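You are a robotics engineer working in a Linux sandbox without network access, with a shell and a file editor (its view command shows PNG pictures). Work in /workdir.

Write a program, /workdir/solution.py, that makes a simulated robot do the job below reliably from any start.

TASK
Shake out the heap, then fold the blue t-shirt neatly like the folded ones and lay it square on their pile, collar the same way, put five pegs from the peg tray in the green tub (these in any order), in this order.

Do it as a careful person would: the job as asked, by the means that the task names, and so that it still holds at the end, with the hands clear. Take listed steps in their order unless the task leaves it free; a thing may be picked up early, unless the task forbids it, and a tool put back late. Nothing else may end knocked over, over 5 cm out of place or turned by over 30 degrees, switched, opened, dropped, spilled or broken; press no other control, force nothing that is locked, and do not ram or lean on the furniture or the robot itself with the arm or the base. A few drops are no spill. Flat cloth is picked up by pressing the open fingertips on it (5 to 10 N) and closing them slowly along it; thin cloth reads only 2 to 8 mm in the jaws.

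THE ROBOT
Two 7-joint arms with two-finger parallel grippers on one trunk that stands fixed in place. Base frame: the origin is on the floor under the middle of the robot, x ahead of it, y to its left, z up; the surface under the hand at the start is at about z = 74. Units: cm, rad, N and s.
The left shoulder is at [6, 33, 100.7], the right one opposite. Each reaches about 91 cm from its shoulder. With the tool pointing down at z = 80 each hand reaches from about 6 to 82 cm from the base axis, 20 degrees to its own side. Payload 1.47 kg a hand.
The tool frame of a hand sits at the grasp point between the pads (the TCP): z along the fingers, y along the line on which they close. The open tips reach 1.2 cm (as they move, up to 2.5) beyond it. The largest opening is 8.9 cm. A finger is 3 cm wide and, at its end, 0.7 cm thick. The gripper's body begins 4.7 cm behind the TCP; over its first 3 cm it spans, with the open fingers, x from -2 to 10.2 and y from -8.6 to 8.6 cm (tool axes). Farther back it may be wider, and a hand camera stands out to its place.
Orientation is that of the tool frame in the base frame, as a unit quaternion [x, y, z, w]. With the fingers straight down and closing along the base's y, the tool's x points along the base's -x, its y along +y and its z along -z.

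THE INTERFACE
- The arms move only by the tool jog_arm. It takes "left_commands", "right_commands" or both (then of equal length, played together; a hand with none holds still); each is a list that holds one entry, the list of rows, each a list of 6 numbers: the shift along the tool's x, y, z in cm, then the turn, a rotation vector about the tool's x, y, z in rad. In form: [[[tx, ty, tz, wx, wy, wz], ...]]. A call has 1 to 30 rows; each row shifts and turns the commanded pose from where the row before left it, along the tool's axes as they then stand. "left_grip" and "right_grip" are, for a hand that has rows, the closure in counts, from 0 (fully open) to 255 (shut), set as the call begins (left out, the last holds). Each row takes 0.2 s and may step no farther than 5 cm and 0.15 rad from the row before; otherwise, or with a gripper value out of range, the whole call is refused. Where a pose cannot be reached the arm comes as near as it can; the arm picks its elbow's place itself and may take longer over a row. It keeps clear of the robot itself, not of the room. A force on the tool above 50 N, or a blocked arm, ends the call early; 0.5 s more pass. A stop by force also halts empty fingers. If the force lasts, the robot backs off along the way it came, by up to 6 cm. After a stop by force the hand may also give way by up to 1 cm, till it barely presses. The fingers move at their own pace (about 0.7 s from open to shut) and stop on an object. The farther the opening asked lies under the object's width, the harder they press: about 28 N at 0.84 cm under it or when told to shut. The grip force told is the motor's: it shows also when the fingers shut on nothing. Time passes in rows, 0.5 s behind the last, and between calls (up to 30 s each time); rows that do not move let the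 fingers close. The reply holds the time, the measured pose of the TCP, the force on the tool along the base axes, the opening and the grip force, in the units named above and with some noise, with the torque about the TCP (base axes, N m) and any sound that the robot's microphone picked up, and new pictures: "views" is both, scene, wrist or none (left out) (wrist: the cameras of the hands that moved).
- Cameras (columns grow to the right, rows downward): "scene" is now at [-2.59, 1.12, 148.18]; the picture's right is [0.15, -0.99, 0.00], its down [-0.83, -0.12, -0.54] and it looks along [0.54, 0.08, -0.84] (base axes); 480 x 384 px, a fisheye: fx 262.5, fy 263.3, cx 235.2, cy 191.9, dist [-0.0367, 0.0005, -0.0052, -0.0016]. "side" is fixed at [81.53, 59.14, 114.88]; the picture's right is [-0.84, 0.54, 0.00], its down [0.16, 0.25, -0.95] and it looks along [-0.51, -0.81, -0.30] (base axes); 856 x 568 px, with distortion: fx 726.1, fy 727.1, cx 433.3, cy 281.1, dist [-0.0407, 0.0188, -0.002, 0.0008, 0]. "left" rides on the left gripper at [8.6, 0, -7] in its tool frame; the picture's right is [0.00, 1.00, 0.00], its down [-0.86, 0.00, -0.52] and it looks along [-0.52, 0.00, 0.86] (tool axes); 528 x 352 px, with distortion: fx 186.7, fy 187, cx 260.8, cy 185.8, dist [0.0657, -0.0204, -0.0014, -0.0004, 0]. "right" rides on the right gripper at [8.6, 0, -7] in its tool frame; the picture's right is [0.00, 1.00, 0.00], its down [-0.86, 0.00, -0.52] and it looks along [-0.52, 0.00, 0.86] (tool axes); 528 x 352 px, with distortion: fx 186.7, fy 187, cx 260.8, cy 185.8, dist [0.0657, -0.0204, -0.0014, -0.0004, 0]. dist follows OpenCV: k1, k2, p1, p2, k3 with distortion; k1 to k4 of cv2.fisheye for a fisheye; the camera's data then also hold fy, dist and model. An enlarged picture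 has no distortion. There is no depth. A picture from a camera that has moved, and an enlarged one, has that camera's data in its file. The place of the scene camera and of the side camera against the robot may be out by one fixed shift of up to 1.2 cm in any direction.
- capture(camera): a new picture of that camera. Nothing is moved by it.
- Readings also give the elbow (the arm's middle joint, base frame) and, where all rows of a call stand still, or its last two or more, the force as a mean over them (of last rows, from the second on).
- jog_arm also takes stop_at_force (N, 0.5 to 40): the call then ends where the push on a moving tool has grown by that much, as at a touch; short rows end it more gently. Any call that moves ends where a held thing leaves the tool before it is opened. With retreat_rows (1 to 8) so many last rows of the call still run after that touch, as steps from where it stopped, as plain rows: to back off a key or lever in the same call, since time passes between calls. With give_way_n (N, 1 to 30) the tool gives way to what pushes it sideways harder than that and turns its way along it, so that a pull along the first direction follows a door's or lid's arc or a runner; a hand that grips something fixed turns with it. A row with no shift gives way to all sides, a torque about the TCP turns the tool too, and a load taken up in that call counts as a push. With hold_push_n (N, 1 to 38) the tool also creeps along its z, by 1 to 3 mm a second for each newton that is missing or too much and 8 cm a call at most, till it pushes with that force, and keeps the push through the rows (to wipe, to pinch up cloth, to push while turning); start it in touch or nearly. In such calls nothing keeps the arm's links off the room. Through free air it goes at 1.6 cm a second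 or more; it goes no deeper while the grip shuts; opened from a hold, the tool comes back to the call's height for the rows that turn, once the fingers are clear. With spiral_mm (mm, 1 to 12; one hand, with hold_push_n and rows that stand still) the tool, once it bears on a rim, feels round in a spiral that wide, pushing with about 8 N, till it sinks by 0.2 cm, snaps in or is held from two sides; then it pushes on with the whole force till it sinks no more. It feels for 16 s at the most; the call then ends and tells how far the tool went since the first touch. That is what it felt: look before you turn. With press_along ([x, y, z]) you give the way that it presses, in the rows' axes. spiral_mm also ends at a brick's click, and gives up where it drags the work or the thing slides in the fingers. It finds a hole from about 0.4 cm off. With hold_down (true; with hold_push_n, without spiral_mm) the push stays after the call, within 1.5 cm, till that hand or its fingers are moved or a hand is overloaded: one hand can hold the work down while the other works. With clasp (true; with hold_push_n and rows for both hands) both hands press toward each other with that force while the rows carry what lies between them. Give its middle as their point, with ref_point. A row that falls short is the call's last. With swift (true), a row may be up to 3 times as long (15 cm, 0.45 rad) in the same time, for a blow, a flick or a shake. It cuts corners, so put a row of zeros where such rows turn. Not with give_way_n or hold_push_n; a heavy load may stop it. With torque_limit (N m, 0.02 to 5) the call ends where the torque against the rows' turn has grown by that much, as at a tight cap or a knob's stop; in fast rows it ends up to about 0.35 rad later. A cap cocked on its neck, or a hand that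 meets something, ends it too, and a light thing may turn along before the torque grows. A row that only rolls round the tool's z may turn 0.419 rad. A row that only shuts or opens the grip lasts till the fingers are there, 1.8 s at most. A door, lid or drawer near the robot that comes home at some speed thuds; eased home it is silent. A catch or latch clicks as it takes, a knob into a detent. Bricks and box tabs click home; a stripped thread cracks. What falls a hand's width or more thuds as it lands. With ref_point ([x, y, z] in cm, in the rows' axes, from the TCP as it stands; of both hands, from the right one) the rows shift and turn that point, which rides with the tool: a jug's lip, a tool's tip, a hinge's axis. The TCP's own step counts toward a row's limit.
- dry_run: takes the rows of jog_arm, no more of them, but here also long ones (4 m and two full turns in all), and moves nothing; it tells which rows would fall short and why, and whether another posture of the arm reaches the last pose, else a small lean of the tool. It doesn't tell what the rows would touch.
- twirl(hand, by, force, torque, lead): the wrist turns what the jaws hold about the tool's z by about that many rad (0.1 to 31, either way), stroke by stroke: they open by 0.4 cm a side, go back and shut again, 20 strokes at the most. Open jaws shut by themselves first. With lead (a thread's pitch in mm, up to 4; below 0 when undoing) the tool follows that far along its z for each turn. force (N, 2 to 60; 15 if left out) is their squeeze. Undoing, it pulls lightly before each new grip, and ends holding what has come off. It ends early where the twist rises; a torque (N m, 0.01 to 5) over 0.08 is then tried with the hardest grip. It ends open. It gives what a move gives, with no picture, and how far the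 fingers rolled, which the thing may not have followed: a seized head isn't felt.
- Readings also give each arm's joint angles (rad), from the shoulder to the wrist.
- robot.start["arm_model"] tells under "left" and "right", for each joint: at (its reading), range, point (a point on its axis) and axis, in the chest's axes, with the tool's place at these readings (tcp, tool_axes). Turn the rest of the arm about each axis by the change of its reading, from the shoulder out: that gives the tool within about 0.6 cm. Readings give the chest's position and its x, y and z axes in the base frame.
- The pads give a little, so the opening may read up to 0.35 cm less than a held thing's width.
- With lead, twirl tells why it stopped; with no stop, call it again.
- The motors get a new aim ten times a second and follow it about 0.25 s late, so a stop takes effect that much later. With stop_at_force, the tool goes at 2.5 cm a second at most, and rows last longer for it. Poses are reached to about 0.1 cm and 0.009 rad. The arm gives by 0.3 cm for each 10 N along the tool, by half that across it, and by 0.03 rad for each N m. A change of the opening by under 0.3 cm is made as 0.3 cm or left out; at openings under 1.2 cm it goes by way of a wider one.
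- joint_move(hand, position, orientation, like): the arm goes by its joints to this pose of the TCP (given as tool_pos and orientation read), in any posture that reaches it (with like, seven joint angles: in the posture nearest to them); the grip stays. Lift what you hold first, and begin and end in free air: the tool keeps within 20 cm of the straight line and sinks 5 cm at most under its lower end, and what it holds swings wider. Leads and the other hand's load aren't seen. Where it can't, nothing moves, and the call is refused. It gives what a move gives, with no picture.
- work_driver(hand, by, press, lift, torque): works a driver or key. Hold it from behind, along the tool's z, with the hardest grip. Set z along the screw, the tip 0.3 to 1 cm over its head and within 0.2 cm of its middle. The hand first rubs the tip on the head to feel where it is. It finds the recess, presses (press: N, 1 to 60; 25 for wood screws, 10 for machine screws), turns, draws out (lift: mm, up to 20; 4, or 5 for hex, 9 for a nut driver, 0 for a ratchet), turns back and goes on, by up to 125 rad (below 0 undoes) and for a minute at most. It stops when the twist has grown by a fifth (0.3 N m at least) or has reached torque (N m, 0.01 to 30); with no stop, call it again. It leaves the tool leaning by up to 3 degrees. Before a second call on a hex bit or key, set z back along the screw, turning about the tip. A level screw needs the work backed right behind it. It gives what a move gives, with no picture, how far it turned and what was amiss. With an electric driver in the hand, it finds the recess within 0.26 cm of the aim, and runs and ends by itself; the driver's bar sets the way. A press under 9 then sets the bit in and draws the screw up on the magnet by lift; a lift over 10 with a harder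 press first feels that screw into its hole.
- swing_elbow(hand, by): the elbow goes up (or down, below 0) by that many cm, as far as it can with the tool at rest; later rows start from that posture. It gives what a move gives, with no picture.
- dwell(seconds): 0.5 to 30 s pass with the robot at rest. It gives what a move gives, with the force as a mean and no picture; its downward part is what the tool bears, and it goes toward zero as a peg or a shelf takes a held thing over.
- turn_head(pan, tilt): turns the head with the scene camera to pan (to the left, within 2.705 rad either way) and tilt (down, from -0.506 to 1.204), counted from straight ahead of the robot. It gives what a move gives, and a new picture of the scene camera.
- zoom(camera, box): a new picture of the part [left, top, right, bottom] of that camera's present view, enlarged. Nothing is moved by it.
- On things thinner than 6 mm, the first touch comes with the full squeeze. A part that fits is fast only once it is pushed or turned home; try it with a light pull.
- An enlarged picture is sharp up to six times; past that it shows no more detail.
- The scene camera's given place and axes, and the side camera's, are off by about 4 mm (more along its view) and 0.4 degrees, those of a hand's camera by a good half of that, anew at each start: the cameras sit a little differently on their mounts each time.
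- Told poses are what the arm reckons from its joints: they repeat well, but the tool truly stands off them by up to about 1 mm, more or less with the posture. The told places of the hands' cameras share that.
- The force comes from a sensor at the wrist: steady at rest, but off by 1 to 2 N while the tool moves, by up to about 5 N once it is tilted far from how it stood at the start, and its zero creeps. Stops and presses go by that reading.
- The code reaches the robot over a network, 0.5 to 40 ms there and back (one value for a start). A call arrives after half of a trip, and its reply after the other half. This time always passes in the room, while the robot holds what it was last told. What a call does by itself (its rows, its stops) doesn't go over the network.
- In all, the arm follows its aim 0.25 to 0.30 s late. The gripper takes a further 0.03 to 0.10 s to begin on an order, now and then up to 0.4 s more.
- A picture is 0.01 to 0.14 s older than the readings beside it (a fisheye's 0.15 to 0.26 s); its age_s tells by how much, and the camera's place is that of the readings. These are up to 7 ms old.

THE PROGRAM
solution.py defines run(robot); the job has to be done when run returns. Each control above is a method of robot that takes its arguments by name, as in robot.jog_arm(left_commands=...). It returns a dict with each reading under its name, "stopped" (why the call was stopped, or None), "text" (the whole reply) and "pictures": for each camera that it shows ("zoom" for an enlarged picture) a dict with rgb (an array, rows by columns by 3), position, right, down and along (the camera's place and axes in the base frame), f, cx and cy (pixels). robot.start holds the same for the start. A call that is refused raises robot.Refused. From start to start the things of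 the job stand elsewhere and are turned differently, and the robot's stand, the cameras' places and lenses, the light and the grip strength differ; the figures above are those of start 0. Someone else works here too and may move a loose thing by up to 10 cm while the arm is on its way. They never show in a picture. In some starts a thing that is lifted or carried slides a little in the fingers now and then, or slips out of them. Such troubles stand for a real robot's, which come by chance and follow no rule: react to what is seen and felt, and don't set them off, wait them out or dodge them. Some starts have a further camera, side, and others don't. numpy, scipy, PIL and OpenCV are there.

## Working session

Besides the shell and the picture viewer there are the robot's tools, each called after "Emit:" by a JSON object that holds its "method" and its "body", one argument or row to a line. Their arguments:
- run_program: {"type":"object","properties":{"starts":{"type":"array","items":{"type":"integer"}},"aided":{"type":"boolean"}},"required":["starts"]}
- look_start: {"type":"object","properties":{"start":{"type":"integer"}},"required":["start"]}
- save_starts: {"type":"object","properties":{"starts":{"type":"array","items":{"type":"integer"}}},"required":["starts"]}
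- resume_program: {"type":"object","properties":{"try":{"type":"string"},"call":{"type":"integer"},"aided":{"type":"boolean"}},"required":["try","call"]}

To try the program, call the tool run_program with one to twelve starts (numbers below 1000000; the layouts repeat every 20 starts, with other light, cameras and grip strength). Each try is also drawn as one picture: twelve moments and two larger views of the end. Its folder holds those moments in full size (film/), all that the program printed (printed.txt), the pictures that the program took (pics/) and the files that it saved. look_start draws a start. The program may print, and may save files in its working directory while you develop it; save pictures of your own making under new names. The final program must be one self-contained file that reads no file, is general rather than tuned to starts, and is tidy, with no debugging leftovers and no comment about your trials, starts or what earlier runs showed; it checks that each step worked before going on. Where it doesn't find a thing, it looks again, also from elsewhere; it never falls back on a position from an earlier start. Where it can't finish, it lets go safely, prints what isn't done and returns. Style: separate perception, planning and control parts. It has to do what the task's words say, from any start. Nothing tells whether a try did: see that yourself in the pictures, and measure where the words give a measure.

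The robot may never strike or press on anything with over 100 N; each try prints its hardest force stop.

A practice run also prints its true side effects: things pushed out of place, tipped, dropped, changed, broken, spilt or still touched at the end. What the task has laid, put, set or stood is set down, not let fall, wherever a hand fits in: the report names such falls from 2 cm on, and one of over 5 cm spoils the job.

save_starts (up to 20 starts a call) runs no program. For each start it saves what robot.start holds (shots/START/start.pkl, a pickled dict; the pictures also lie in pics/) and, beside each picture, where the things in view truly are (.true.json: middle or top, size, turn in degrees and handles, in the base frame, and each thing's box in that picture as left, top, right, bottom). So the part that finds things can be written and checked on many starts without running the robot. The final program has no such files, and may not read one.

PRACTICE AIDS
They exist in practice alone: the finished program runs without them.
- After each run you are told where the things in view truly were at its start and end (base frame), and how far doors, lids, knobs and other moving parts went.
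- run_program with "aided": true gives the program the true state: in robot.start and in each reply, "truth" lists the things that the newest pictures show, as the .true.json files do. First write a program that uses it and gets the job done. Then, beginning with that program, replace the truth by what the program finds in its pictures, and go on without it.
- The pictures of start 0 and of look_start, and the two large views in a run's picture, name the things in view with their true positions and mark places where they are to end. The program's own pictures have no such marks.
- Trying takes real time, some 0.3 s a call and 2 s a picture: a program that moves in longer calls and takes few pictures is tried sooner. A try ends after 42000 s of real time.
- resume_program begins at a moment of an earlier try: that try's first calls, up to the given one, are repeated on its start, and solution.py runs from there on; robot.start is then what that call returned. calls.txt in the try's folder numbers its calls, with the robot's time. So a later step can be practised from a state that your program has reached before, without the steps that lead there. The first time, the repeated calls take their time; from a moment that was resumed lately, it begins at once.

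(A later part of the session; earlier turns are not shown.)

```bash
cd /workdir; sed -n 345,680p dev/src/f_job.py
```

```text
            self.follow(flap)
            if (flap.shirt.at(level, 0) - start) @ before.u > 0.4:
                break
        flap.hold("left", arms.tip("left")[:2] + 0.5 * before.u, *arms.aims["left"][3:5])
        arms.note('sleeve out'); log('   places', flap.places)  #DEV

    def slide_right(self, flap, shift):
        """Draws the whole shirt to the right by its raised flap."""
        flat = flap.aims(1, 0)
        raised = lambda by: {hand: goal + vec(0, -by, 8, 0, 0, 0) for hand, goal in flat.items()}
        self.arms.move(raised(-3.5), raised(shift - 2.8), step=1.6)
        flap.shirt = Frame(flap.shirt.origin - [0, shift], flap.shirt.yaw)
        self.arms.note('slid'); log('   shift', shift, 'expected', flap.shirt)  #DEV
        self.follow(flap, 5)

    def fold_right(self, frame, offset):
        """Folds the right side in, with its sleeve, at an offset from the collar's middle."""
        flap = self.pinch_flap(*self.see_folded(frame, (-18, 18)), "right", offset)
        self.draw_sleeve_out(flap)
        flap.slacken(0.6)
        shift = plan_slide(self.room, flap.shirt)
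        if shift > 1.5:
            self.slide_right(flap, shift)
        else:
            self.arms.move(flap.aims(0.8, 0.4), step=2.2)
        flap.slacken(1.3, ["right"])
        self.turn_over(flap, corrections=5)
        self.arms.note('side right')  #DEV
        return flap.shirt

    def fold(self, frame):
        """Folds the shirt to the size of the pile. Gives its frame, and the offset and the slope of its right edge."""
        length, width = self.room.pile.size + ALLOWANCE
        offset = width / 2 - TAB
        frame = self.fold_right(self.fold_across(frame, length), offset - 0.7)
        cloth, frame, length = self.see_folded(frame, (-2, 19))
        edge = find_edge(cloth, frame, 1, -1, np.arange(8.0, 32))
        log('   right edge', edge)  #DEV
        if not edge or abs(edge[0] + 12 * edge[1] - offset) > 4 or abs(edge[1]) > 0.2:
            raise Trouble("the first side did not stay folded")
        flap = self.pinch_flap(cloth, frame, length, "left", width / 2)
        flap.slacken(1)
        self.arms.move(flap.aims(0.8, 0.4), step=2.2)
        self.turn_over(flap, corrections=0)
        self.arms.note('side left')  #DEV
        return frame, edge

    # stacking

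    def see_packet(self, frame):
        """The outline and the rectangle of the folded shirt."""
        cloth = self.see(TABLE + 1)
        packet = find_packet(cloth, frame)
        log('   packet', packet, 'collar', packet and find_collar(cloth, frame, 5), 'gap', packet and packet.gap(cloth.points).max())  #DEV
        if not packet or np.any(np.abs(packet.size - self.room.pile.size - [1.3, 0]) > [3, 7]):
            raise Trouble("the shirt is not folded to the size of the pile")
        return cloth, packet

    def see_tray(self):
        room = self.room
        room.pile, room.tray = self.see_pile(room.pile, room.top + 1.5 * self.stacked)
        log('   pile', room.pile, 'tray', room.tray)  #DEV

    def slide_tray(self, grip, way):
        """Slides the linen tray, with its pile, along a way. Tells whether the fingers kept their hold on its rim."""
        arms, room = self.arms, self.room
        tray = end = room.tray
        rim = lambda frame, z: on_rim(frame, tray.size[1], grip, TABLE + z)
        holds = lambda: 0.25 < arms.opening("left") < 0.8 and arms.tip("left")[2] < TABLE + 1
        arms.take_posture(rim(tray, 15))
        arms.move(rim(tray, 3.5), jaws={"left": 2.2})
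        arms.move(rim(tray, 0.55), step=2, stop_at_force=5)
        arms.still(["left"], jaws=0)
        arms.note('rim')  #DEV
        arrived = holds()
        if arrived:
            arrived = arms.move(*[rim(frame, 0.55) for frame in between([tray] + way)], step=1, stop_at_force=25) and holds()
            hand = Frame(arms.tip("left")[:2], arms.aims["left"][3])
            end = Frame(hand.at(-grip[0], -grip[1] * tray.size[1] / 2), hand.yaw)
            arms.note('slid tray'); log('   torque', arms.state['left_wrist_torque'], arrived, arms.state['stopped'])  #DEV
        room.tray = Box(end.origin, end.yaw, tray.size)
        room.pile = Box(end.at(*tray.local(room.pile.origin)), end.yaw + room.pile.yaw - tray.yaw, room.pile.size)
        arms.still(["left"], jaws=2.2)
        arms.move(rim(end, 5), rim(end, 14))
        return arrived

    def stroke(self, grip, way):
        """Brings the linen tray to the end of a way, with a new look and a new grip where it does not follow."""
        room = self.room
        for _ in range(4):
            passed = np.argmin([norm(frame.origin - room.tray.origin) + 20 * abs(frame.yaw - room.tray.yaw) for frame in way])
            if self.slide_tray(grip, way[min(passed + 1, len(way) - 1):]):
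                return
            self.see_tray()
            if norm(room.tray.origin - way[-1].origin) < 3 and abs(room.tray.yaw - way[-1].yaw) < 0.2:
                return
        raise Trouble("the linen tray did not come along")

    def bring_pile(self, cloth):
        """Brings the pile beside the folded shirt, to where both hands reach it, with its collar to the left."""
        self.see_tray()
        limit = cloth.points[:, 1].max()
        for grip, way in plan_tray_strokes(self.room, limit):
            self.strokes.append((grip, way))
            self.stroke(grip, way)
        self.room.pile = self.see_pile(self.room.pile, self.room.top, limit + 3)[0]
        log('   pile', self.room.pile, 'tray', self.room.tray)  #DEV

    def pinch_packet(self, frame, slope):
        """Pinches the folded shirt's right edge through all its layers. Gives a frame along that edge and the places."""
        self.arms.park()
        cloth, packet = self.see_packet(frame)
        length = packet.size[0]
        points = {hand: packet.at(u, 1.6 - cloth.reach(packet, 1, -1, u, 1.5))
                  for hand, u in (("left", self.near - length / 2), ("right", length / 2 - 3))}
        if np.isnan(list(points.values())).any():
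            raise Trouble("the folded shirt's edge is not in sight")
        edge = Frame((points["left"] + points["right"]) / 2, packet.yaw + slope / 2)
        base = Frame(edge.at(edge.local(packet.origin)[0], 0), edge.yaw)
        self.arms.pinch([Pinch(hand, point, -base.v, base.yaw, 5.6, z=TABLE + 0.5) for hand, point in points.items()])
        return base, {hand: base.local(point) for hand, point in points.items()}

    def lay_on_pile(self, places, neck):
        """Lays the shirt, which hangs from its right edge, on the pile in an S: the left flap, then the rest over it.

        The neck hangs so far below the fingertips.
        """
        arms, pile, top = self.arms, self.room.pile, self.room.top
        base, half = Frame(pile.at(0.3, 0), pile.yaw - np.pi), (pile.size + ALLOWANCE)[1] / 2
        end = half - TAB + np.clip((neck - half + TAB) / 2, -1.2, 1.2)
        turning, height = -half - 1, end + half + 1.5
        hold = lambda v, z, lag=0.3, hanging=True: along_edge(base, places, v, top + z, lag, hanging)
        arms.move(hold(turning + 45 - height, 45), step=2)
        arms.still(SIDE, 3)
        arms.note('above'); log('   neck', neck, 'end', end, places); self.shot(top + 22)  #DEV
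        arms.move(hold(turning, height), step=1.5)
        arms.note('turning'); self.shot(top + 12)  #DEV
        arms.move(hold(end - 6, 8.2, 0.15, False), hold(end, 2.2, 0, False), step=1.5)
        arms.note('put'); self.shot(top + 3)  #DEV
        arms.release(SIDE, opening=2.6)
        self.stacked = True
        arms.move(hold(end + 3.5, 4.2, 0, False), hold(half + 2, 12, 0, False), step=1.2)

    def stack(self, frame, edge):
        """Lifts the folded shirt by its right edge and lays it on the pile, which turns its front up."""
        self.bring_pile(self.see_packet(frame)[0])
        offset, slope = edge
        base, places = self.pinch_packet(frame, slope)
        self.arms.move(along_edge(base, places, 2, TABLE + 7),
                       along_edge(Frame(base.at(-2, 11), -0.3), places, 0, TABLE + 25),
                       along_edge(Frame((46, base.origin[1] + 20), -1), places, 0, TABLE + 46, 0.15), step=2)
        self.arms.note('packet hang'); self.shot(TABLE + 25)  #DEV
        self.lay_on_pile(places, offset + 11 * slope - 0.2)

    def shot(self, z):  #DEV
        arms = self.arms; c = (arms.tip('left') + arms.tip('right')) / 2; h = max(c[2] - z, 6)  #DEV
        p = arms.view.project(np.array([(c[0] + a, c[1] + b, z + d) for a in (-22, 8) for b in (-22, 26) for d in (-h, h)]))  #DEV
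        arms.call('zoom', camera='scene', box=[int(x) for x in np.r_[np.clip(p.min(0), 0, (480, 384)), np.clip(p.max(0), 0, (480, 384))]])  #DEV
        with suppress(arms.robot.Refused): arms.call('capture', camera='side')  #DEV
    def inspect(self):
        """Looks at the stack from above its collar and from above its other half. Gives what is amiss, or None."""
        arms, pile, top = self.arms, self.room.pile, self.room.top
        arms.lift(SIDE)
        arms.park(["right"])
        arms.still(["left"], jaws=8)
        pictures = []
        for u in (9, -11):
            arms.take_posture({"left": aim(pile.at(u, 0), top + 27, pile.yaw)})
            pictures.append(arms.capture("left"))
        contrast, scoop = find_scoop(pictures[0], Frame(pile.at(pile.size[0] / 2, 0), pile.yaw + np.pi), top + 2, 8)
        beyond = max(find_overhang(picture, pile, top + 2, end) for picture, end in zip(pictures, (1, -1)))
        log('   STACK scoop', f'{contrast:.4f}', scoop, 'beyond', beyond)  #DEV
        arms.zoom(Box(pile.origin, 0, (50, 46)).corners()); arms.note('released'); log('     ', arms.truth(), [t for t in arms.reply.get('truth', []) if 'folded' in t['name']][:1])  #DEV
        with suppress(arms.robot.Refused): arms.call('capture', camera='side')  #DEV
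        if contrast < 0.6 * FRONT_CONTRAST or abs(scoop[1]) > COLLAR_OFFSET:
            return "the shirt's collar is not in the middle on top"
        return "the shirt does not lie square on the pile" if beyond > OVERHANG else None

    def clear_tray(self):
        """Lifts the shirt away from the linen tray, or off the pile, and sets it down in the middle."""
        pinch = self.pinch_anywhere()
        self.arms.pinch([pinch])
        self.stacked = False
        self.arms.move({pinch.hand: self.arms.shifted(pinch.hand, z=12)},
                       {pinch.hand: aim(self.middle.at(22, 18 * (pinch.hand == "left")), TABLE + 62)})
        self.let_go()

    def return_tray(self):
        while self.strokes:
            grip, way = self.strokes[-1]
            self.stroke(grip, way[::-1])
            self.strokes.pop()
        self.arms.park()

    # pegs

    def loose_pegs(self, picture, box=WHOLE_TABLE):
        """The pegs that are not in the tub, the one nearest to the middle of a window first."""
        pegs = find_pegs(picture, box, 0.1 if box[1] - box[0] < 50 else 0.2)
        return sorted((peg for peg in pegs if self.room.tub.gap(peg.origin) > 0.5),
                      key=lambda peg: norm(peg.origin - [np.mean(box[:2]), np.mean(box[2:])]))

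    def see_pegs(self, closely):
        """The loose pegs as the head sees them; where it sees none, a hand's camera may look again."""
        arms, room = self.arms, self.room
        arms.park()
        picture = arms.zoom(Box(room.peg_tray.origin + [10, 8], 0, (52, 64)).corners())
        room.tub = find_tub(picture) or room.tub
        pegs = self.loose_pegs(picture)
        if closely and not pegs:
            with suppress(Trouble):
                return self.search("right", self.loose_pegs, "a peg")
        return pegs

    def move_peg(self, guess, slot):
        """Puts the loose peg that is nearest to a guess in the tub. Tells whether it got there."""
        arms, room = self.arms, self.room
        nearest = lambda picture, box: next(iter(self.loose_pegs(picture, box)), None)
        peg = self.home_in("right", nearest, "a peg", guess, TABLE + 12, tolerance=1.2)[0]
        arms.move({"right": aim(peg.origin, TABLE + 3.5, peg.yaw)}, jaws={"right": 3.2})
        arms.move({"right": aim(peg.origin, TABLE + 0.8, peg.yaw)}, step=1.5, stop_at_force=6)
        if arms.tip("right")[2] < TABLE + 1.6:
            arms.still(["right"], jaws=0.8)
        arms.note('peg')  #DEV
        if not 1.1 < arms.opening("right") < 2.3:
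            arms.still(["right"], jaws=3.2)
            return False
        arms.holding.add("right")
        room.tub = self.home_in("right", find_tub, "the tub", room.tub, TABLE + 13)[0]
        place = lambda z: {"right": aim(room.tub.at(0, slot), z, room.tub.yaw)}
        arms.move(place(TABLE + 5))
        arms.move(place(TABLE + 0.8), step=1.5, stop_at_force=3)
        arrived = arms.opening("right") > 1.1
        arms.note('in tub')  #DEV
        arms.release(["right"], opening=2.6)
        arms.lift(["right"])
        return arrived

    def put_pegs(self):
        """Puts five pegs in the tub, with a look before each and after the last."""
        done = 0
        for _ in range(3 * PEGS):
            loose = self.see_pegs(closely=done < PEGS)
            log('   loose pegs', len(loose), 'done', done)  #DEV
            done = min(done, max(self.room.pegs, PEGS) - len(loose))
            if done >= PEGS or not loose:
                break
            try:
                done += self.move_peg(loose[0], SLOTS[max(done, 0)])
            except Trouble:
                log('TROUBLE peg', sys.exc_info()[1])  #DEV
                self.let_go()
        self.arms.park()
        if done < PEGS:
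            raise Trouble("not all five pegs are known to lie in the tub")

    # the whole

    def let_go(self):
        """Sets down what the hands still hold, in the middle of the table, and puts them aside."""
        arms = self.arms
        for _ in range(3):
            try:
                arms.holding = {hand for hand in arms.holding if 0.1 < arms.opening(hand) < 2.3}
                empty = set(SIDE) - arms.holding
                if empty:
                    arms.release(empty, opening=3)
                    arms.park(empty)
                if any(arms.tip(hand)[2] > TABLE + 4 for hand in arms.holding):
                    half = min(arms.span() / 2, 14) if len(arms.holding) == 2 else 0
                    z = max(arms.tip(hand)[2] for hand in arms.holding)
                    for u, height in ((22, max(z, TABLE + 20)), (40, TABLE + 16), (44, TABLE + 3)):
                        aims = abreast(self.middle, u, half, height)
                        arms.move({hand: np.r_[aims[hand][:3], arms.aims[hand][3], 0, 0] for hand in arms.holding})
                if arms.holding:
                    arms.release(arms.holding, opening=3)
                return arms.park()
            except Trouble:
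                log('TROUBLE let_go', sys.exc_info()[1])  #DEV
                continue

    def shirt(self):
        """Shakes out, folds and stacks the shirt, and begins anew if that goes wrong. Gives what is amiss, or None."""
        amiss = None
        for _ in range(5):
            if time.time() - _T0 > 3000: break  #DEV
            if self.arms.state["clock"] > LAST_ATTEMPT:
                break
            try:
                if self.strokes:
                    self.clear_tray()
                    self.return_tray()
                self.stack(*self.fold(self.spread()))
                amiss = self.inspect()
                if not amiss:
                    break
                log('AMISS', amiss)  #DEV
            except Trouble as trouble:
                amiss = str(trouble)
                log('TROUBLE', amiss); self.arms.note('trouble'); self.arms.call('capture', camera='scene')  #DEV
                self.let_go()
        return amiss

    def attempt(self, step):
        """Does a step. Where it can't be done, lets go and gives the reason."""
        try:
            step()
        except Trouble as trouble:
            self.let_go()
            return str(trouble)
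        return None

    def do(self):
        """Does the whole task. Gives what is not done."""
        lost = self.attempt(self.survey)
        if lost:
            return [lost, "the shirt is not folded", "the pegs are not in the tub"]
        undone = [self.shirt()]
        if self.attempt(self.return_tray):
            undone.append("the linen tray is not back in its place")
        if not self.stacked:
            undone.append("the shirt is not on the pile, and so the pegs are left in their tray")
        else:
            undone.append(self.attempt(self.put_pegs))
        return [reason for reason in undone if reason]


def run(robot):
    job = Job(robot)
    for reason in job.do():
        print("Not done:", reason)
    job.arms.note('end')  #DEV
_run = run  #DEV
def run(robot):  #DEV
    try: _run(robot)  #DEV
    except Exception: import traceback; log(traceback.format_exc()); print(traceback.format_exc())  #DEV
```

```bash
cd /workdir; cat dev/src/c_see.py
```

```text
WHOLE_TABLE = (20, 105, -72, 88)
TRAY_RIM, TUB_RIM, PEG_LEVEL = TABLE + 1.2, TABLE + 6, TABLE + 1.8

HALF_WIDTH = 23.3


class Room:
    """What stands on the table."""

    def __init__(self, edge, pile, top, tray, peg_tray, tub, pegs=0):
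        self.edge, self.pile, self.top, self.tray = edge, pile, top, tray
        self.peg_tray, self.tub, self.pegs = peg_tray, tub, pegs

    def clearance(self, points):
        """How far these points are from the trays, the tub and the table's edge."""
        gaps = [box.gap(points) for box in (self.tray, self.peg_tray, self.tub)]
        return np.min(gaps + [points[..., 0] - self.edge], 0)

    def free_strip(self):
        """From which y to which the table is free."""
        return max(box.corners()[:, 1].max() for box in (self.peg_tray, self.tub)), self.tray.corners()[:, 1].min()


def find_table_edge(picture, y):
    """The x at which the bright table top ends toward the robot."""
    plan = Plan(picture, TABLE, (10, 40, y - 20, y + 20))
    light = np.log(plan.rgb.mean(2) + 10)
    rise = gaussian_filter1d(np.median(np.gradient(light, axis=0), axis=1), 1.5)
    peak = (rise >= np.roll(rise, 1)) & (rise >= np.roll(rise, -1)) & (rise > 0.35 * rise.max())
    return float(plan.x[peak, 0].max())


def find_pile(picture, top, box=WHOLE_TABLE):
    """The rectangle of the largest blue thing that fills one, with its outline."""
    plan = Plan(picture, top, box, 0.25)
    for patch in plan.patches(blue_mask(plan.rgb), 500):
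        outline = plan.outline(patch)
        pile = Box.around(outline).lengthwise()
        if cv2.contourArea(outline.astype(np.float32)) > 0.78 * pile.size.prod():
            pile.outline = outline
            return pile
    return None


def find_tub(picture, box=WHOLE_TABLE):
    """The green tub's rim, with u across its narrow way."""
    plan = Plan(picture, TUB_RIM, box, 0.25)
    for patch in plan.patches(green_mask(plan.rgb), 60):
        tub = Box.around(plan.points(patch))
        if tub.size[0] > tub.size[1]:
            tub = Box(tub.origin, wrap(tub.yaw + np.pi / 2, np.pi), tub.size[::-1])
        if tub.size[1] < 26:
            return tub
    return None


def find_pegs(picture, box=WHOLE_TABLE, cell=0.2):
    """The orange pegs, with u along each."""
    plan = Plan(picture, PEG_LEVEL, box, cell)
    mask = cv2.morphologyEx(orange_mask(plan.rgb).astype(np.uint8), cv2.MORPH_CLOSE, np.ones((3, 3), np.uint8))
    pegs = []
    for patch in plan.patches(mask, 3):
        points = plan.points(patch)
        along = np.linalg.svd(points - points.mean(0), full_matrices=False)[2][0]
        peg = Box.aligned(points, wrap(bearing(along), np.pi))
        if 4.5 < peg.size[0] < 11 and peg.size[1] < 5:
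            pegs.append(peg)
    return pegs


def fit_tray(picture, guess, reach, turns, ends=True):
    """A cream tray near a guess, by the step in yellowness at its rim. Without ends only its sides are fitted."""
    plan = Plan(picture, TRAY_RIM, window(guess.origin, norm(guess.size) / 2 + reach + 1))
    yellow = tint(plan.rgb, 1, 2)
    yellow = np.where(blue_mask(plan.rgb) | orange_mask(plan.rgb) | green_mask(plan.rgb), np.nan, yellow)
    shifts, along = np.arange(-reach, reach, 0.1)[:, None], np.linspace(-0.35, 0.35, 40)[None]
    best = -np.inf, guess
    for yaw in guess.yaw + np.arange(-turns, turns + 0.001, 0.01):
        frame, total, limits = Frame(guess.origin, yaw), 0, np.outer(guess.size / 2, [-1, 1])
        for axis, end in np.ndindex(2, 2):
            if axis == 0 and not ends:
                continue
            out = (guess.size[axis] / 2 + shifts) * (2 * end - 1)
            line = np.broadcast_arrays(out, along * guess.size[1 - axis])
            rows = plan.values(yellow, frame.at(*(line[::-1] if axis else line)))
            step = np.nan_to_num(np.clip(rows[:-6] - rows[6:], -0.06, 0.06)).mean(1)
            total += step.max()
            limits[axis, end] = out[np.argmax(gaussian_filter1d(step, 2)) + 3, 0]
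        if total > best[0]:
            best = total, Box(frame.at(*limits.mean(1)), yaw, np.ptp(limits, axis=1))
    return best[1]


def find_linen_tray(picture, pile):
    return fit_tray(picture, Box(pile.origin, pile.yaw, pile.size + [2, 5.5]), 2.5, 0.05, ends=False)


def find_peg_tray(picture, pegs):
    row = Box.around(np.vstack([peg.corners() for peg in pegs]))
    return fit_tray(picture, Box(row.origin, row.yaw, row.size + [6, 3]), 2.5, 0.12)


def outline_shift(picture, seen, true):
    """How far a thing's outline is seen off its true place, by the edges that face away from the camera."""
    outward = normals(true, 3)
    away = np.sum(outward * (true - picture.place[:2]), axis=1) > 0.15 * distances(true, picture.place[:2])
    true, outward, tree, shift = true[away], outward[away], cKDTree(seen), np.zeros(2)
    for tolerance in (4, 3, 2, 1, 0.7, 0.5):
        misfit = np.sum((seen[tree.query(true + shift)[1]] - true - shift) * outward, axis=1)
        near = np.abs(misfit) < tolerance
        shift += np.linalg.lstsq(outward[near], misfit[near], rcond=None)[0]
    return shift


def find_mount_error(picture, seen, true):
    """The least shift and turn of the head camera that bring places seen with it onto their true ones."""
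    pixels = picture.project(seen)

    def misfit(error):
        off = Picture(picture.data, error).project(true) - pixels
        return np.r_[off.ravel() / 0.5, error[:3] / 0.8, error[3:] / 0.005]

    return least_squares(misfit, np.zeros(6), x_scale=[1] * 3 + [0.01] * 3).x


class Cloth:
    """The outline of the loose shirt, without the stretches where an arm or the pile hides it."""

    def __init__(self, picture, room, rods, z=TABLE + 0.6):
        plan = Plan(picture, z, (room.edge - 12, 105, -50, 80), 0.25)
        corners = room.pile.corners()
        pile = np.vstack([picture.cast(at_height(corners, level), z) for level in (TABLE, room.top)])
        parts = plan.patches(blue_mask(plan.rgb) & ~plan.cover(pile, 0.9), 20)
        outlines = [plan.outline(part) for part in parts if plan.points(part)[:, 0].max() > room.edge + 3]
        if not outlines:
            raise Trouble("the shirt is not in sight")
        self.all, self.all_outward = np.vstack(outlines), np.vstack([normals(outline, 4) for outline in outlines])
        cut = plan.cover(pile, 1.6) | (cv2.erode(plan.rgb.max(2), np.ones((7, 7))) == 0)
        self.sure = ~picture.hidden(at_height(self.all, z), rods) & (plan.values(np.float32(cut), self.all) < 0.5)
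        if self.sure.sum() < 20:
            raise Trouble("the shirt is hidden")
        self.points, self.outward = self.all[self.sure], self.all_outward[self.sure]
        self.sharp_bend, self.bend, self.broad_bend = (
            np.hstack([bends(outline, span) for outline in outlines])[self.sure] for span in (3, 6, 34))
        self.middle = plan.points(parts[0]).mean(0)

    def tip(self, direction, near=None, within=5.0):
        """The point that stands out farthest in a direction, or None."""
        points = self.points if near is None else self.points[distances(self.points, near) < within]
        return points[np.argmax(points @ direction)] if len(points) else None

    def pointing(self, tip):
        """The direction in which the cloth points at a tip."""
        return unit(tip - self.all[distances(self.all, tip) < 4].mean(0))

    def reach(self, frame, axis, sign, at, band=1.0):
        """How far the cloth reaches along one axis of a frame, at a place on the other; nan where it isn't seen."""
        local = frame.local(self.points)
        found = sign * local[np.abs(local[:, 1 - axis] - at) < band, axis]
        return float(found.max()) if len(found) else np.nan


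def find_hem(cloth, held):
    """The hem's corners, by hand, if the shirt lies before the holding hands with a long, straight end. Else None."""
    free = cloth.points[cloth.points[:, 0] < held[0] - 12]
    if not len(free):
        return None
    corners = {hand: free[np.argmax(free @ [-1, 0.9 * side])] for hand, side in SIDE.items()}
    across = corners["left"] - corners["right"]
    width, depth = norm(across), held[0] - max(corner[0] for corner in corners.values())
    if not 34 < width < 51 or depth < 25 or abs(bearing(across) - QUARTER) > 0.28:
        return None
    end = Frame(corners["right"], bearing(leftward(across)))
    bulge = [cloth.reach(end, 0, 1, -v) for v in np.linspace(2, width - 2, 15)]
    return corners if -1.5 < np.nanmin(bulge) and np.nanmax(bulge) < 4.8 else None


def hem_side(cloth, held):
    """The hand that has a corner of the hem, if that shows: the shirt spreads wider on the other side. Else None."""
    x, y = (cloth.points - held).T
    if not all(cloth.reach(Frame(held, 0), 0, -1, v, 1.5) > 24 for v in (-8, 8)):
        return None
    to_left = y[x < -11].max() + y[x < -11].min()
    return None if abs(to_left) < 6 else "right" if to_left > 0 else "left"


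def hung_by_sleeve(cloth, held, hand):
    """Whether a hand has the tip of a sleeve rather than the neck, by how deep the shirt hung on its side."""
    return cloth.reach(Frame(held, 0), 0, -1, 8 * SIDE[hand], 1.5) > 26.7


def find_collar(cloth, frame, within):
    """The point midway between the neck's two corners, near a frame's origin. Else None."""
    sharp = (cloth.sharp_bend > 0.5) & (distances(cloth.points, frame.origin) < within + 8)
    corners = list(zip(cloth.points[sharp], cloth.sharp_bend[sharp]))
    best = 0, None
    for (left, one), (right, other) in permutations(corners, 2):
        neck = Frame((left + right) / 2, bearing(left - right) - QUARTER)
        if 12 < norm(left - right) < 16 and abs(wrap(neck.yaw - frame.yaw)) < 0.35 \
                and norm(neck.origin - frame.origin) < within and one + other > best[0] \
                and all(-3.5 < cloth.reach(neck, 0, -1, v) < 0.3 for v in (-2.5, 2.5)):
            best = one + other, neck.origin
    return best[1]


def find_body(cloth, lane):
    """The frame of a shirt whose upper part lies flat along a lane, by its neck and its sides. Else None."""
    collar = find_collar(cloth, lane, 11)
    log('   collar', collar)  #DEV
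    if collar is None:
        return None
    frame = Frame(collar, lane.yaw)
    left, right = (cloth.reach(frame, 1, side, 35, 3) for side in (1, -1))
    left = left if left > 0 else 2 * HALF_WIDTH - right
    body = Frame(collar, bearing(frame.at(35, (left - right) / 2) - collar))
    folded_in = any(0 < cloth.reach(body, 1, side, 15, 6) < 24 for side in (1, -1))
    log('   body', body, 'width', left + right, 'shoulders', [cloth.reach(body, 1, side, 15, 6) for side in (1, -1)])  #DEV
    return body if 43.5 < left + right < 51 and not folded_in and abs(body.yaw - lane.yaw) < 0.2 else None


def find_edge(cloth, frame, axis, sign, places):
    """A straight edge of the folded shirt: how far it lies along an axis at 0 on the other, and its slope. Else None."""
    reach = np.array([cloth.reach(frame, axis, sign, at, 0.5) for at in places])
    seen = reach > (25 if axis == 0 else 5)
    if seen.sum() < 6:
        return None
    slope, offset = theilslopes(reach[seen], places[seen], method="joint")[:2]
    return offset, slope


def find_folded(cloth, guess, across):
    """The frame of a shirt that is folded to its length, by its collar and by the given stretch of its far crease.

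    What is hidden is taken from the guess.
    """
    collar = find_collar(cloth, guess, 5)
    frame = Frame(guess.origin if collar is None else collar, guess.yaw)
    crease = find_edge(cloth, frame, 0, 1, np.arange(*across))
    log('   located', collar, crease)  #DEV
    return Frame(frame.origin, frame.yaw - (np.clip(crease[1], -0.2, 0.2) if crease else 0))


def track(cloth, guess, pattern, within):
    """The frame in which a part of the outline that was seen before fits the cloth now, or else the guess."""
    tree, pivot, frame = cKDTree(cloth.points), pattern.mean(0), guess
    for tolerance in np.geomspace(within, 0.7, 8):
        points, centre = frame.at(*pattern.T), frame.at(*pivot)
        gap, nearest = tree.query(points)
        outward, near = cloth.outward[nearest], gap < tolerance
        misfit = np.sum((cloth.points[nearest] - points) * outward, axis=1)[near]
        lever = np.sum((points - centre)[:, ::-1] * [-1, 1] * outward, axis=1)
        effect = np.column_stack([outward, lever / 15])[near]
        step = np.linalg.solve(effect.T @ effect + 2 * np.eye(3), effect.T @ misfit)
        turned = Frame(centre + step[:2], frame.yaw + step[2] / 15)
        frame = Frame(turned.at(*-pivot), turned.yaw)
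    log('   track', frame, 'fit', int(near.sum()), 'of', len(gap), 'collar', find_collar(cloth, frame, 5))  #DEV
    return frame if near.sum() > 18 and norm(frame.origin - guess.origin) < 1.5 * within else guess


def find_packet(cloth, guess):
    """The rectangle of the folded shirt, with u along its right edge from the collar to the crease. Else None."""
    edge = find_edge(cloth, guess, 1, -1, np.arange(8.0, 32))
    if not edge:
        return None
    frame = Frame(guess.at(0, -edge[0]), guess.yaw - edge[1])
    near = -np.nanmean([cloth.reach(frame, 0, -1, v, 3.5) for v in (4, 17.5)])
    far = np.nanmedian([cloth.reach(frame, 0, 1, v) for v in range(7, 20, 2)])
    width = np.nanmedian([cloth.reach(frame, 1, 1, u) for u in range(8, 32, 2)])
    return None if np.isnan(near + far + width) else Box(frame.at((near + far) / 2, width / 2), frame.yaw, (far - near, width))


def find_overhang(picture, pile, z, end):
    """How far the cloth reaches beyond the sides and one end of the pile, in that half of it."""
    stack = find_pile(picture, z, window(pile.origin, 32))
    if not stack:
        return np.inf
    local = pile.local(stack.outline)
    half = local[end * local[:, 0] > 0]
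    log('      beyond end,left,right', vec((end * half[:, 0]).max() - pile.size[0] / 2, half[:, 1].max() - pile.size[1] / 2, -half[:, 1].min() - pile.size[1] / 2))  #DEV
    return float((np.abs(half) - pile.size / 2).max())


def find_scoop(picture, collar, z, within):
    """The seam of a neck that is cut deep, as at a shirt's front: how clearly it shows, and its lowest point."""
    plan = Plan(picture, z, window(collar.at(6, 0), 15 + within), 0.1)
    light = np.log(plan.rgb.mean(2).astype(np.float32) + 5)
    seams = np.clip(cv2.GaussianBlur(light, (0, 0), 4.5) - cv2.GaussianBlur(light, (0, 0), 1.2), -0.05, 0.05)
    depth, middle, bend, v = np.meshgrid(np.arange(5.5, 11, 0.1), np.arange(-within, within + 0.1, 0.5),
                                         np.arange(0.05, 0.13, 0.01), np.linspace(-6, 6, 40), indexing="ij")
    contrast = plan.values(seams, collar.at(depth - bend * v ** 2, middle + v)).mean(-1)
    best = np.unravel_index(np.argmax(contrast), contrast.shape)
    return float(contrast[best]), vec(depth[best][0], middle[best][0])
```

```bash
cd /workdir; cat dev/src/e_ctl.py; cat tmp/x1.py; python3 tmp/x1.py 035 released 21 22 24 25 31 33 34 35 36
```

```text
# ----------------------------------------------------------------- control

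class Arms:
    """Moves the hands by aims for their fingertips, and takes pictures."""

    def __init__(self, robot):
        self.robot, self.state = robot, robot.start
        self.aims = {hand: aim(self.tip(hand), self.tip(hand)[2]) for hand in SIDE}
        self.holding = set()
        self.view, self.mount_error = None, np.zeros(6)
        self.calls = 0; self.reply = robot.start  #DEV

    def call(self, name, **arguments):
        reply = getattr(self.robot, name)(**arguments)
        self.calls += 1; self.reply = reply  #DEV
        if reply.get('stopped') and 'stop_at_force' not in arguments: log('   STOPPED', name, reply['stopped'])  #DEV
        if "left_tool_pos" in reply:
            self.state = reply
        return reply

    def note(self, tag):  #DEV
        r = self.state  #DEV
        log(f"[{self.calls} {r['clock']}s {time.time() - _T0:.0f}] {tag} L", self.tip('left'), r['left_opening'], vec(*r['left_force']), 'R', self.tip('right'), r['right_opening'], vec(*r['right_force']), 'j1j3', vec(*r['left_joint angles'])[[0, 2]], vec(*r['right_joint angles'])[[0, 2]])  #DEV
        t = self.truth()  #DEV
        if t: log('      hem', t['own_corners'][:2], 'slv', t['own_corners'][2:], 'neck', t['neck'], 'open', t['lies_open'], 'top', t['top_z'])  #DEV
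    def truth(self, name='blue t-shirt'):  #DEV
        return next((t for t in self.reply.get('truth', []) if t['name'] == name), None)  #DEV
    def pose(self, hand):
        return vec(*self.state[hand + "_tool_pos"]), Rotation.from_quat(self.state[hand + "_orientation"]).as_matrix()

    def tip(self, hand):
        position, axes = self.pose(hand)
        return position + TIP * axes[:, 2]

    def span(self):
        return norm(self.tip("left") - self.tip("right"))

    def opening(self, hand):
        return self.state[hand + "_opening"]

    def tension(self):
        """How hard the hands pull on each other, both together."""
        across = unit(self.tip("left") - self.tip("right"))
        return float((vec(*self.state["right_force"]) - vec(*self.state["left_force"])) @ across)

    def links(self):
        """Both arms as thick rods: their ends and their radius."""
        rods = []
        for hand in SIDE:
            position, axes = self.pose(hand)
            elbow, flange = vec(*self.state[hand + "_elbow"]), position - 24.7 * axes[:, 2]
            wrist = flange - 7.6 * unit(np.cross(axes[:, 2], np.cross(flange - elbow, axes[:, 2])))
            rods += [(SHOULDER[hand], elbow, 8), (elbow, wrist, 8), (flange, position - 8 * axes[:, 2], 6),
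                     (position - 8 * axes[:, 2], position + TIP * axes[:, 2], 3.5),
                     (position - 7 * axes[:, 2], position + axes @ vec(9, 0, -7), 3.5)]
        return rods

    def shifted(self, hand, xy=(0, 0), z=0.0):
        return self.aims[hand] + vec(*xy, z, 0, 0, 0)

    def lift(self, hands):
        """Raises these hands above all that stands on the table."""
        low = {hand: self.shifted(hand, z=TABLE + 14 - self.aims[hand][2]) for hand in hands
               if self.tip(hand)[2] < TABLE + 12}
        if low:
            self.move(low)

    def take_posture(self, goals):
        """Brings empty hands to their aims by the joints, which also sets the elbows up again."""
        self.lift(goals)
        waiting = sorted(goals, key=lambda hand: SIDE[hand] * (self.aims[hand][1] - goals[hand][1]))
        for hand in waiting * 2:
            if hand in waiting and self._joint_move(hand, goals[hand]):
                waiting.remove(hand)
        if waiting:
            self.move({hand: goals[hand] for hand in waiting})

    def _joint_move(self, hand, goal):
        position, axes = tool_pose(hand, goal)
        like = solve_arm(hand, self.robot.start["arm_model"][hand], self.state["chest position"], goal)
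        try:
            reply = self.call("joint_move", hand=hand, position=position.tolist(), like=like.tolist(),
                              orientation=Rotation.from_matrix(axes).as_quat().tolist())
        except self.robot.Refused:
            log('   REFUSED', hand, goal, sys.exc_info()[1])  #DEV
            return False
        if norm(self.tip(hand) - goal[:3]) > 2:
            self.aims[hand][:3] = self.tip(hand)
            raise Trouble("an arm was stopped on its way: " + str(reply["stopped"]))
        if np.abs(like - reply[hand + '_joint angles']).max() > 1: log('   POSTURE', hand, goal, like, reply[hand + '_joint angles'])  #DEV
        self.aims[hand] = goal.copy()
        return True

    def park(self, hands=SIDE):
        """Puts empty hands aside, out of the head's view of the table."""
        self.take_posture({hand: PARK[hand] for hand in hands if norm(self.tip(hand) - PARK[hand][:3]) > 1})

    def _path(self, waypoints, hands, step, twist):
        """Row by row: the leg of the way, and for each moving hand its position, its axes and its aim."""
        now = {hand: np.r_[self.tip(hand), self.aims[hand][3:]] for hand in hands}
        slack = {hand: rotvec(self.pose(hand)[1] @ tool_pose(hand, now[hand])[1].T) for hand in hands}
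        rows = [{hand: self.pose(hand) + (now[hand],) for hand in hands}]
        for leg, waypoint in enumerate(waypoints):
            goal = {hand: waypoint.get(hand, now[hand]) for hand in hands}
            count = max(1, int(np.ceil(max(norm((goal[hand] - now[hand])[:3]) for hand in hands) / step)),
                        int(max(abs(goal[hand][3] - now[hand][3]) for hand in hands) / 0.8))
            for share in np.arange(1, count + 1) / count:
                start, end = rows[-1], {}
                for hand in hands:
                    target = now[hand] + (goal[hand] - now[hand]) * share
                    axes = turn(slack[hand] * (1 - share)) @ tool_pose(hand, target)[1]
                    end[hand] = target[:3] - TIP * axes[:, 2], rotvec(start[hand][1].T @ axes), target
                parts = max(max(norm(end[hand][1]), norm(end[hand][0] - start[hand][0]) / 35) for hand in hands)
                for part in np.linspace(0, 1, 1 + max(1, int(np.ceil(parts / twist))))[1:]:
                    rows.append({hand: (start[hand][0] + (end[hand][0] - start[hand][0]) * part,
                                        start[hand][1] @ turn(end[hand][1] * part), end[hand][2]) for hand in hands})
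                    rows[-1]["leg"] = leg
            now, slack = goal, {hand: np.zeros(3) for hand in hands}
        return rows[1:]

    def move(self, *waypoints, step=4.5, jaws=None, **options):
        """Goes through the waypoints, each a dict of aims by hand. False where a touch that was asked for ends it."""
        hands = [hand for hand in SIDE if any(hand in waypoint for waypoint in waypoints)]
        for hand, opening in (jaws or {}).items():
            options[hand + "_grip"] = closure(opening)
        for _ in range(4):
            row = self._play(self._path(waypoints, hands, step, 0.4 if options.get("swift") else 0.135), hands, options)
            if row is None:
                return True
            if self.state["stopped"]:
                if "stop_at_force" in options:
                    return False
                if "blocked" not in self.state["stopped"]:
                    raise Trouble("a hand was stopped on its way: " + self.state["stopped"])
            waypoints = waypoints[row["leg"]:]
            self._ease(hands)
        raise Trouble("a place was out of reach")

    def _ease(self, hands):
        """Draws arms that can't go on back a little, and raises elbows that have sunk."""
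        self.call("jog_arm", **{hand + "_commands": [[[0, 0, -0.7, 0, 0, 0]] * 2] for hand in hands})
        for hand in hands:
            if abs(self.state[hand + "_joint angles"][2]) > 0.6:
                with suppress(self.robot.Refused):
                    self.call("swing_elbow", hand=hand, by=15)

    def _play(self, rows, hands, options):
        """Sends the rows. If they end early, gives the one at which that happened."""
        for first in range(0, len(rows), 30):
            batch, arguments = rows[first:first + 30], dict(options)
            for hand in hands:
                poses = [self.pose(hand)] + [row[hand][:2] for row in batch]
                steps = [np.r_[axes.T @ (there - here), rotvec(axes.T @ next_axes)]
                         for (here, axes), (there, next_axes) in zip(poses, poses[1:])]
                if first and len(steps) < 30 and not options.get("swift"):
                    steps = [steps[0] / 2] * 2 + steps[1:]
                most = vec(14.9, 0.44) if options.get("swift") else vec(4.99, 0.149)
                steps = [step / max(1, norm(step[:3]) / most[0], norm(step[3:]) / most[1]) for step in steps]
                arguments[hand + "_commands"] = [[step.tolist() for step in steps]]
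            stopped = self.call("jog_arm", **arguments)["stopped"]
            off = [max(norm(self.pose(hand)[0] - row[hand][0]) for hand in hands) for row in batch]
            ended = bool(stopped) or off[-1] > 1.5
            row = batch[np.argmin(off)] if ended else batch[-1]
            self.aims.update({hand: row[hand][2] for hand in hands})
            if ended:
                if not stopped: log('   SHORT', [(hand, batch[-1][hand][2], self.tip(hand), self.state[hand + '_joint angles']) for hand in hands], [l for l in self.state['text'].split('\n') if 'row' in l])  #DEV
                return row
        return None

    def nudge(self, shifts, rest=2, **options):
        """Shifts hands without turning them, by the rows given in base axes, and lets them come to rest."""
        for hand, rows in shifts.items():
            options[hand + "_commands"] = [[[*(self.pose(hand)[1].T @ row), 0, 0, 0] for row in rows] + [[0] * 6] * rest]
        stopped = self.call("jog_arm", **options)["stopped"]
        for hand in shifts:
            self.aims[hand] = np.r_[self.tip(hand), self.aims[hand][3:]]
        if stopped:
            raise Trouble("a hand was stopped on its way: " + stopped)

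    def still(self, hands, rows=1, jaws=None, **options):
        """Rows without motion, to work the jaws or to press."""
        for hand in hands:
            options[hand + "_commands"] = [[[0] * 6] * rows]
            if jaws is not None:
                options[hand + "_grip"] = closure(jaws)
        self.call("jog_arm", **options)

    def pinch(self, pinches, push=7):
        """Presses the fingertips on the cloth and shuts them along it; a hand that gets nothing tries further in."""
        log('   pinch', [(p.hand, p.aim[:2], np.degrees(p.aim[3]), p.lean, p.aim[5]) for p in pinches])  #DEV
        self.take_posture({pinch.hand: pinch.aim + vec(0, 0, 15 - 4 * pinch.lean, 0, 0, 0) for pinch in pinches})
        for inset in (0, 0.8, 2.4):
            near = {pinch.hand: pinch.aim + vec(*-inset * pinch.outward, 1.2 + 1.6 * np.sin(pinch.lean), 0, 0, 0)
                    for pinch in pinches}
            self.move({hand: goal + vec(0, 0, 4, 0, 0, 0) for hand, goal in near.items()}, near,
                      jaws={pinch.hand: pinch.opening for pinch in pinches})
            down = unit(-sum(self.pose(hand)[1][2] for hand in near)).tolist()
            self.still(near, 6, hold_push_n=push, press_along=down)
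            self.still(near, 6, jaws=0, hold_push_n=push, press_along=down)
            self.note('shut')  #DEV
            self.holding |= {hand for hand in near if self.opening(hand) > 0.1}
            pinches = [pinch for pinch in pinches if pinch.hand not in self.holding]
            if not pinches:
                return
            log('   MISS', [p.hand for p in pinches])  #DEV
            self.still([pinch.hand for pinch in pinches], jaws=2)
        raise Trouble("the fingers did not get hold of the cloth")

    def release(self, hands, away=None, opening=2.4):
        """Opens the jaws and slides them off the cloth."""
        hands = list(hands)
        self.still(hands, jaws=opening)
        self.holding -= set(hands)
        if away is not None:
            self.move({hand: self.shifted(hand, away[hand], 0.5) for hand in hands}, step=1.5)

    def tighten(self, enough, stride, widest=80):
        """Moves the hands apart until the cloth between them pulls that much harder."""
        across = unit(self.tip("left") - self.tip("right"))
        self.still(SIDE, 3)
        slack, pull = self.tension(), 0.0
        while pull < enough and self.span() < widest:
            step = np.interp(pull, [0.2 * enough, 0.7 * enough], [stride, 1.2])
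            self.nudge({hand: [side * across * step / 2] for hand, side in SIDE.items()})
            pull = self.tension() - slack
            log('   span', self.span(), 'pull', pull, 'slack', slack)  #DEV

    def shake(self, stroke, times):
        """Swings the holding hands to and fro, fast."""
        rows = [stroke, -stroke] * times
        self.nudge({hand: rows for hand in self.holding}, 3, swift=True)

    def look(self):
        self.view = Picture(self.call("turn_head", pan=0.15, tilt=0.8)["pictures"]["scene"])

    def capture(self, hand):
        return Picture(self.call("capture", camera=hand)["pictures"][hand])

    def zoom(self, points):
        """An enlarged picture from the head that holds these points of the table."""
        pixels, size = self.view.project(at_height(np.array(points, float), TABLE)), self.view.rgb.shape[1::-1]
        box = np.r_[np.clip(pixels.min(0), 0, size), np.clip(pixels.max(0), 0, size)]
        reply = self.call("zoom", camera="scene", box=[int(side) for side in box])
        return Picture(reply["pictures"]["zoom"], self.mount_error)


# top views of the stack from the left wrist camera: run tag starts...
exec(open('/workdir/dev/off.py').read()); exec(open('/workdir/dev/runs.py').read())
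import os
run,tag=sys.argv[1:3]; ims=[]
for k in sys.argv[3:]:
    d=f'/workdir/runs/{run}_start{k}'; T=open(d+'/log.txt').read()
    calls=[l.split() for l in open(d+'/calls.txt')]
    pc=[int(c[0]) for c in calls if len(c)>3 and c[3] in('capture','turn_head','zoom')]
    pics=[f for f in sorted(glob.glob(d+'/pics/*.png')) if not os.path.basename(f).startswith('000')]
    for m in re.finditer(r'\[(\d+) [\d.]+s \d+\] '+tag+' L',T):
        w=int(m[1]); v=nums(re.findall(r'   pile <(.*?)>',T[:m.start()])[-1]); pile=Box(v[:2],np.radians(v[2]),v[3:])
        fs=[f for c,f in zip(pc,pics) if c<w and f.endswith('left.png')][-2:]
        for f in fs:
            P=load(f); g=np.stack(np.meshgrid(np.arange(24,-24,-0.125),np.arange(20,-20,-0.125),indexing='ij'),-1)
            im=np.ascontiguousarray(P.sample(at_height(pile.at(g[...,0],g[...,1]),80.3))); im=(255*(im/255.)**0.6).astype(np.uint8)
            px=lambda u,v:(int((20-v)*8),int((24-u)*8))
            cv2.rectangle(im,px(*pile.size/2),px(*-pile.size/2),(255,0,0),1); cv2.line(im,px(24,0),px(14,0),(255,0,0),1)
            cv2.putText(im,f's{k} {tag}',(3,378),0,0.45,(255,255,0),1); ims.append(im)
sheet(ims,6)
```

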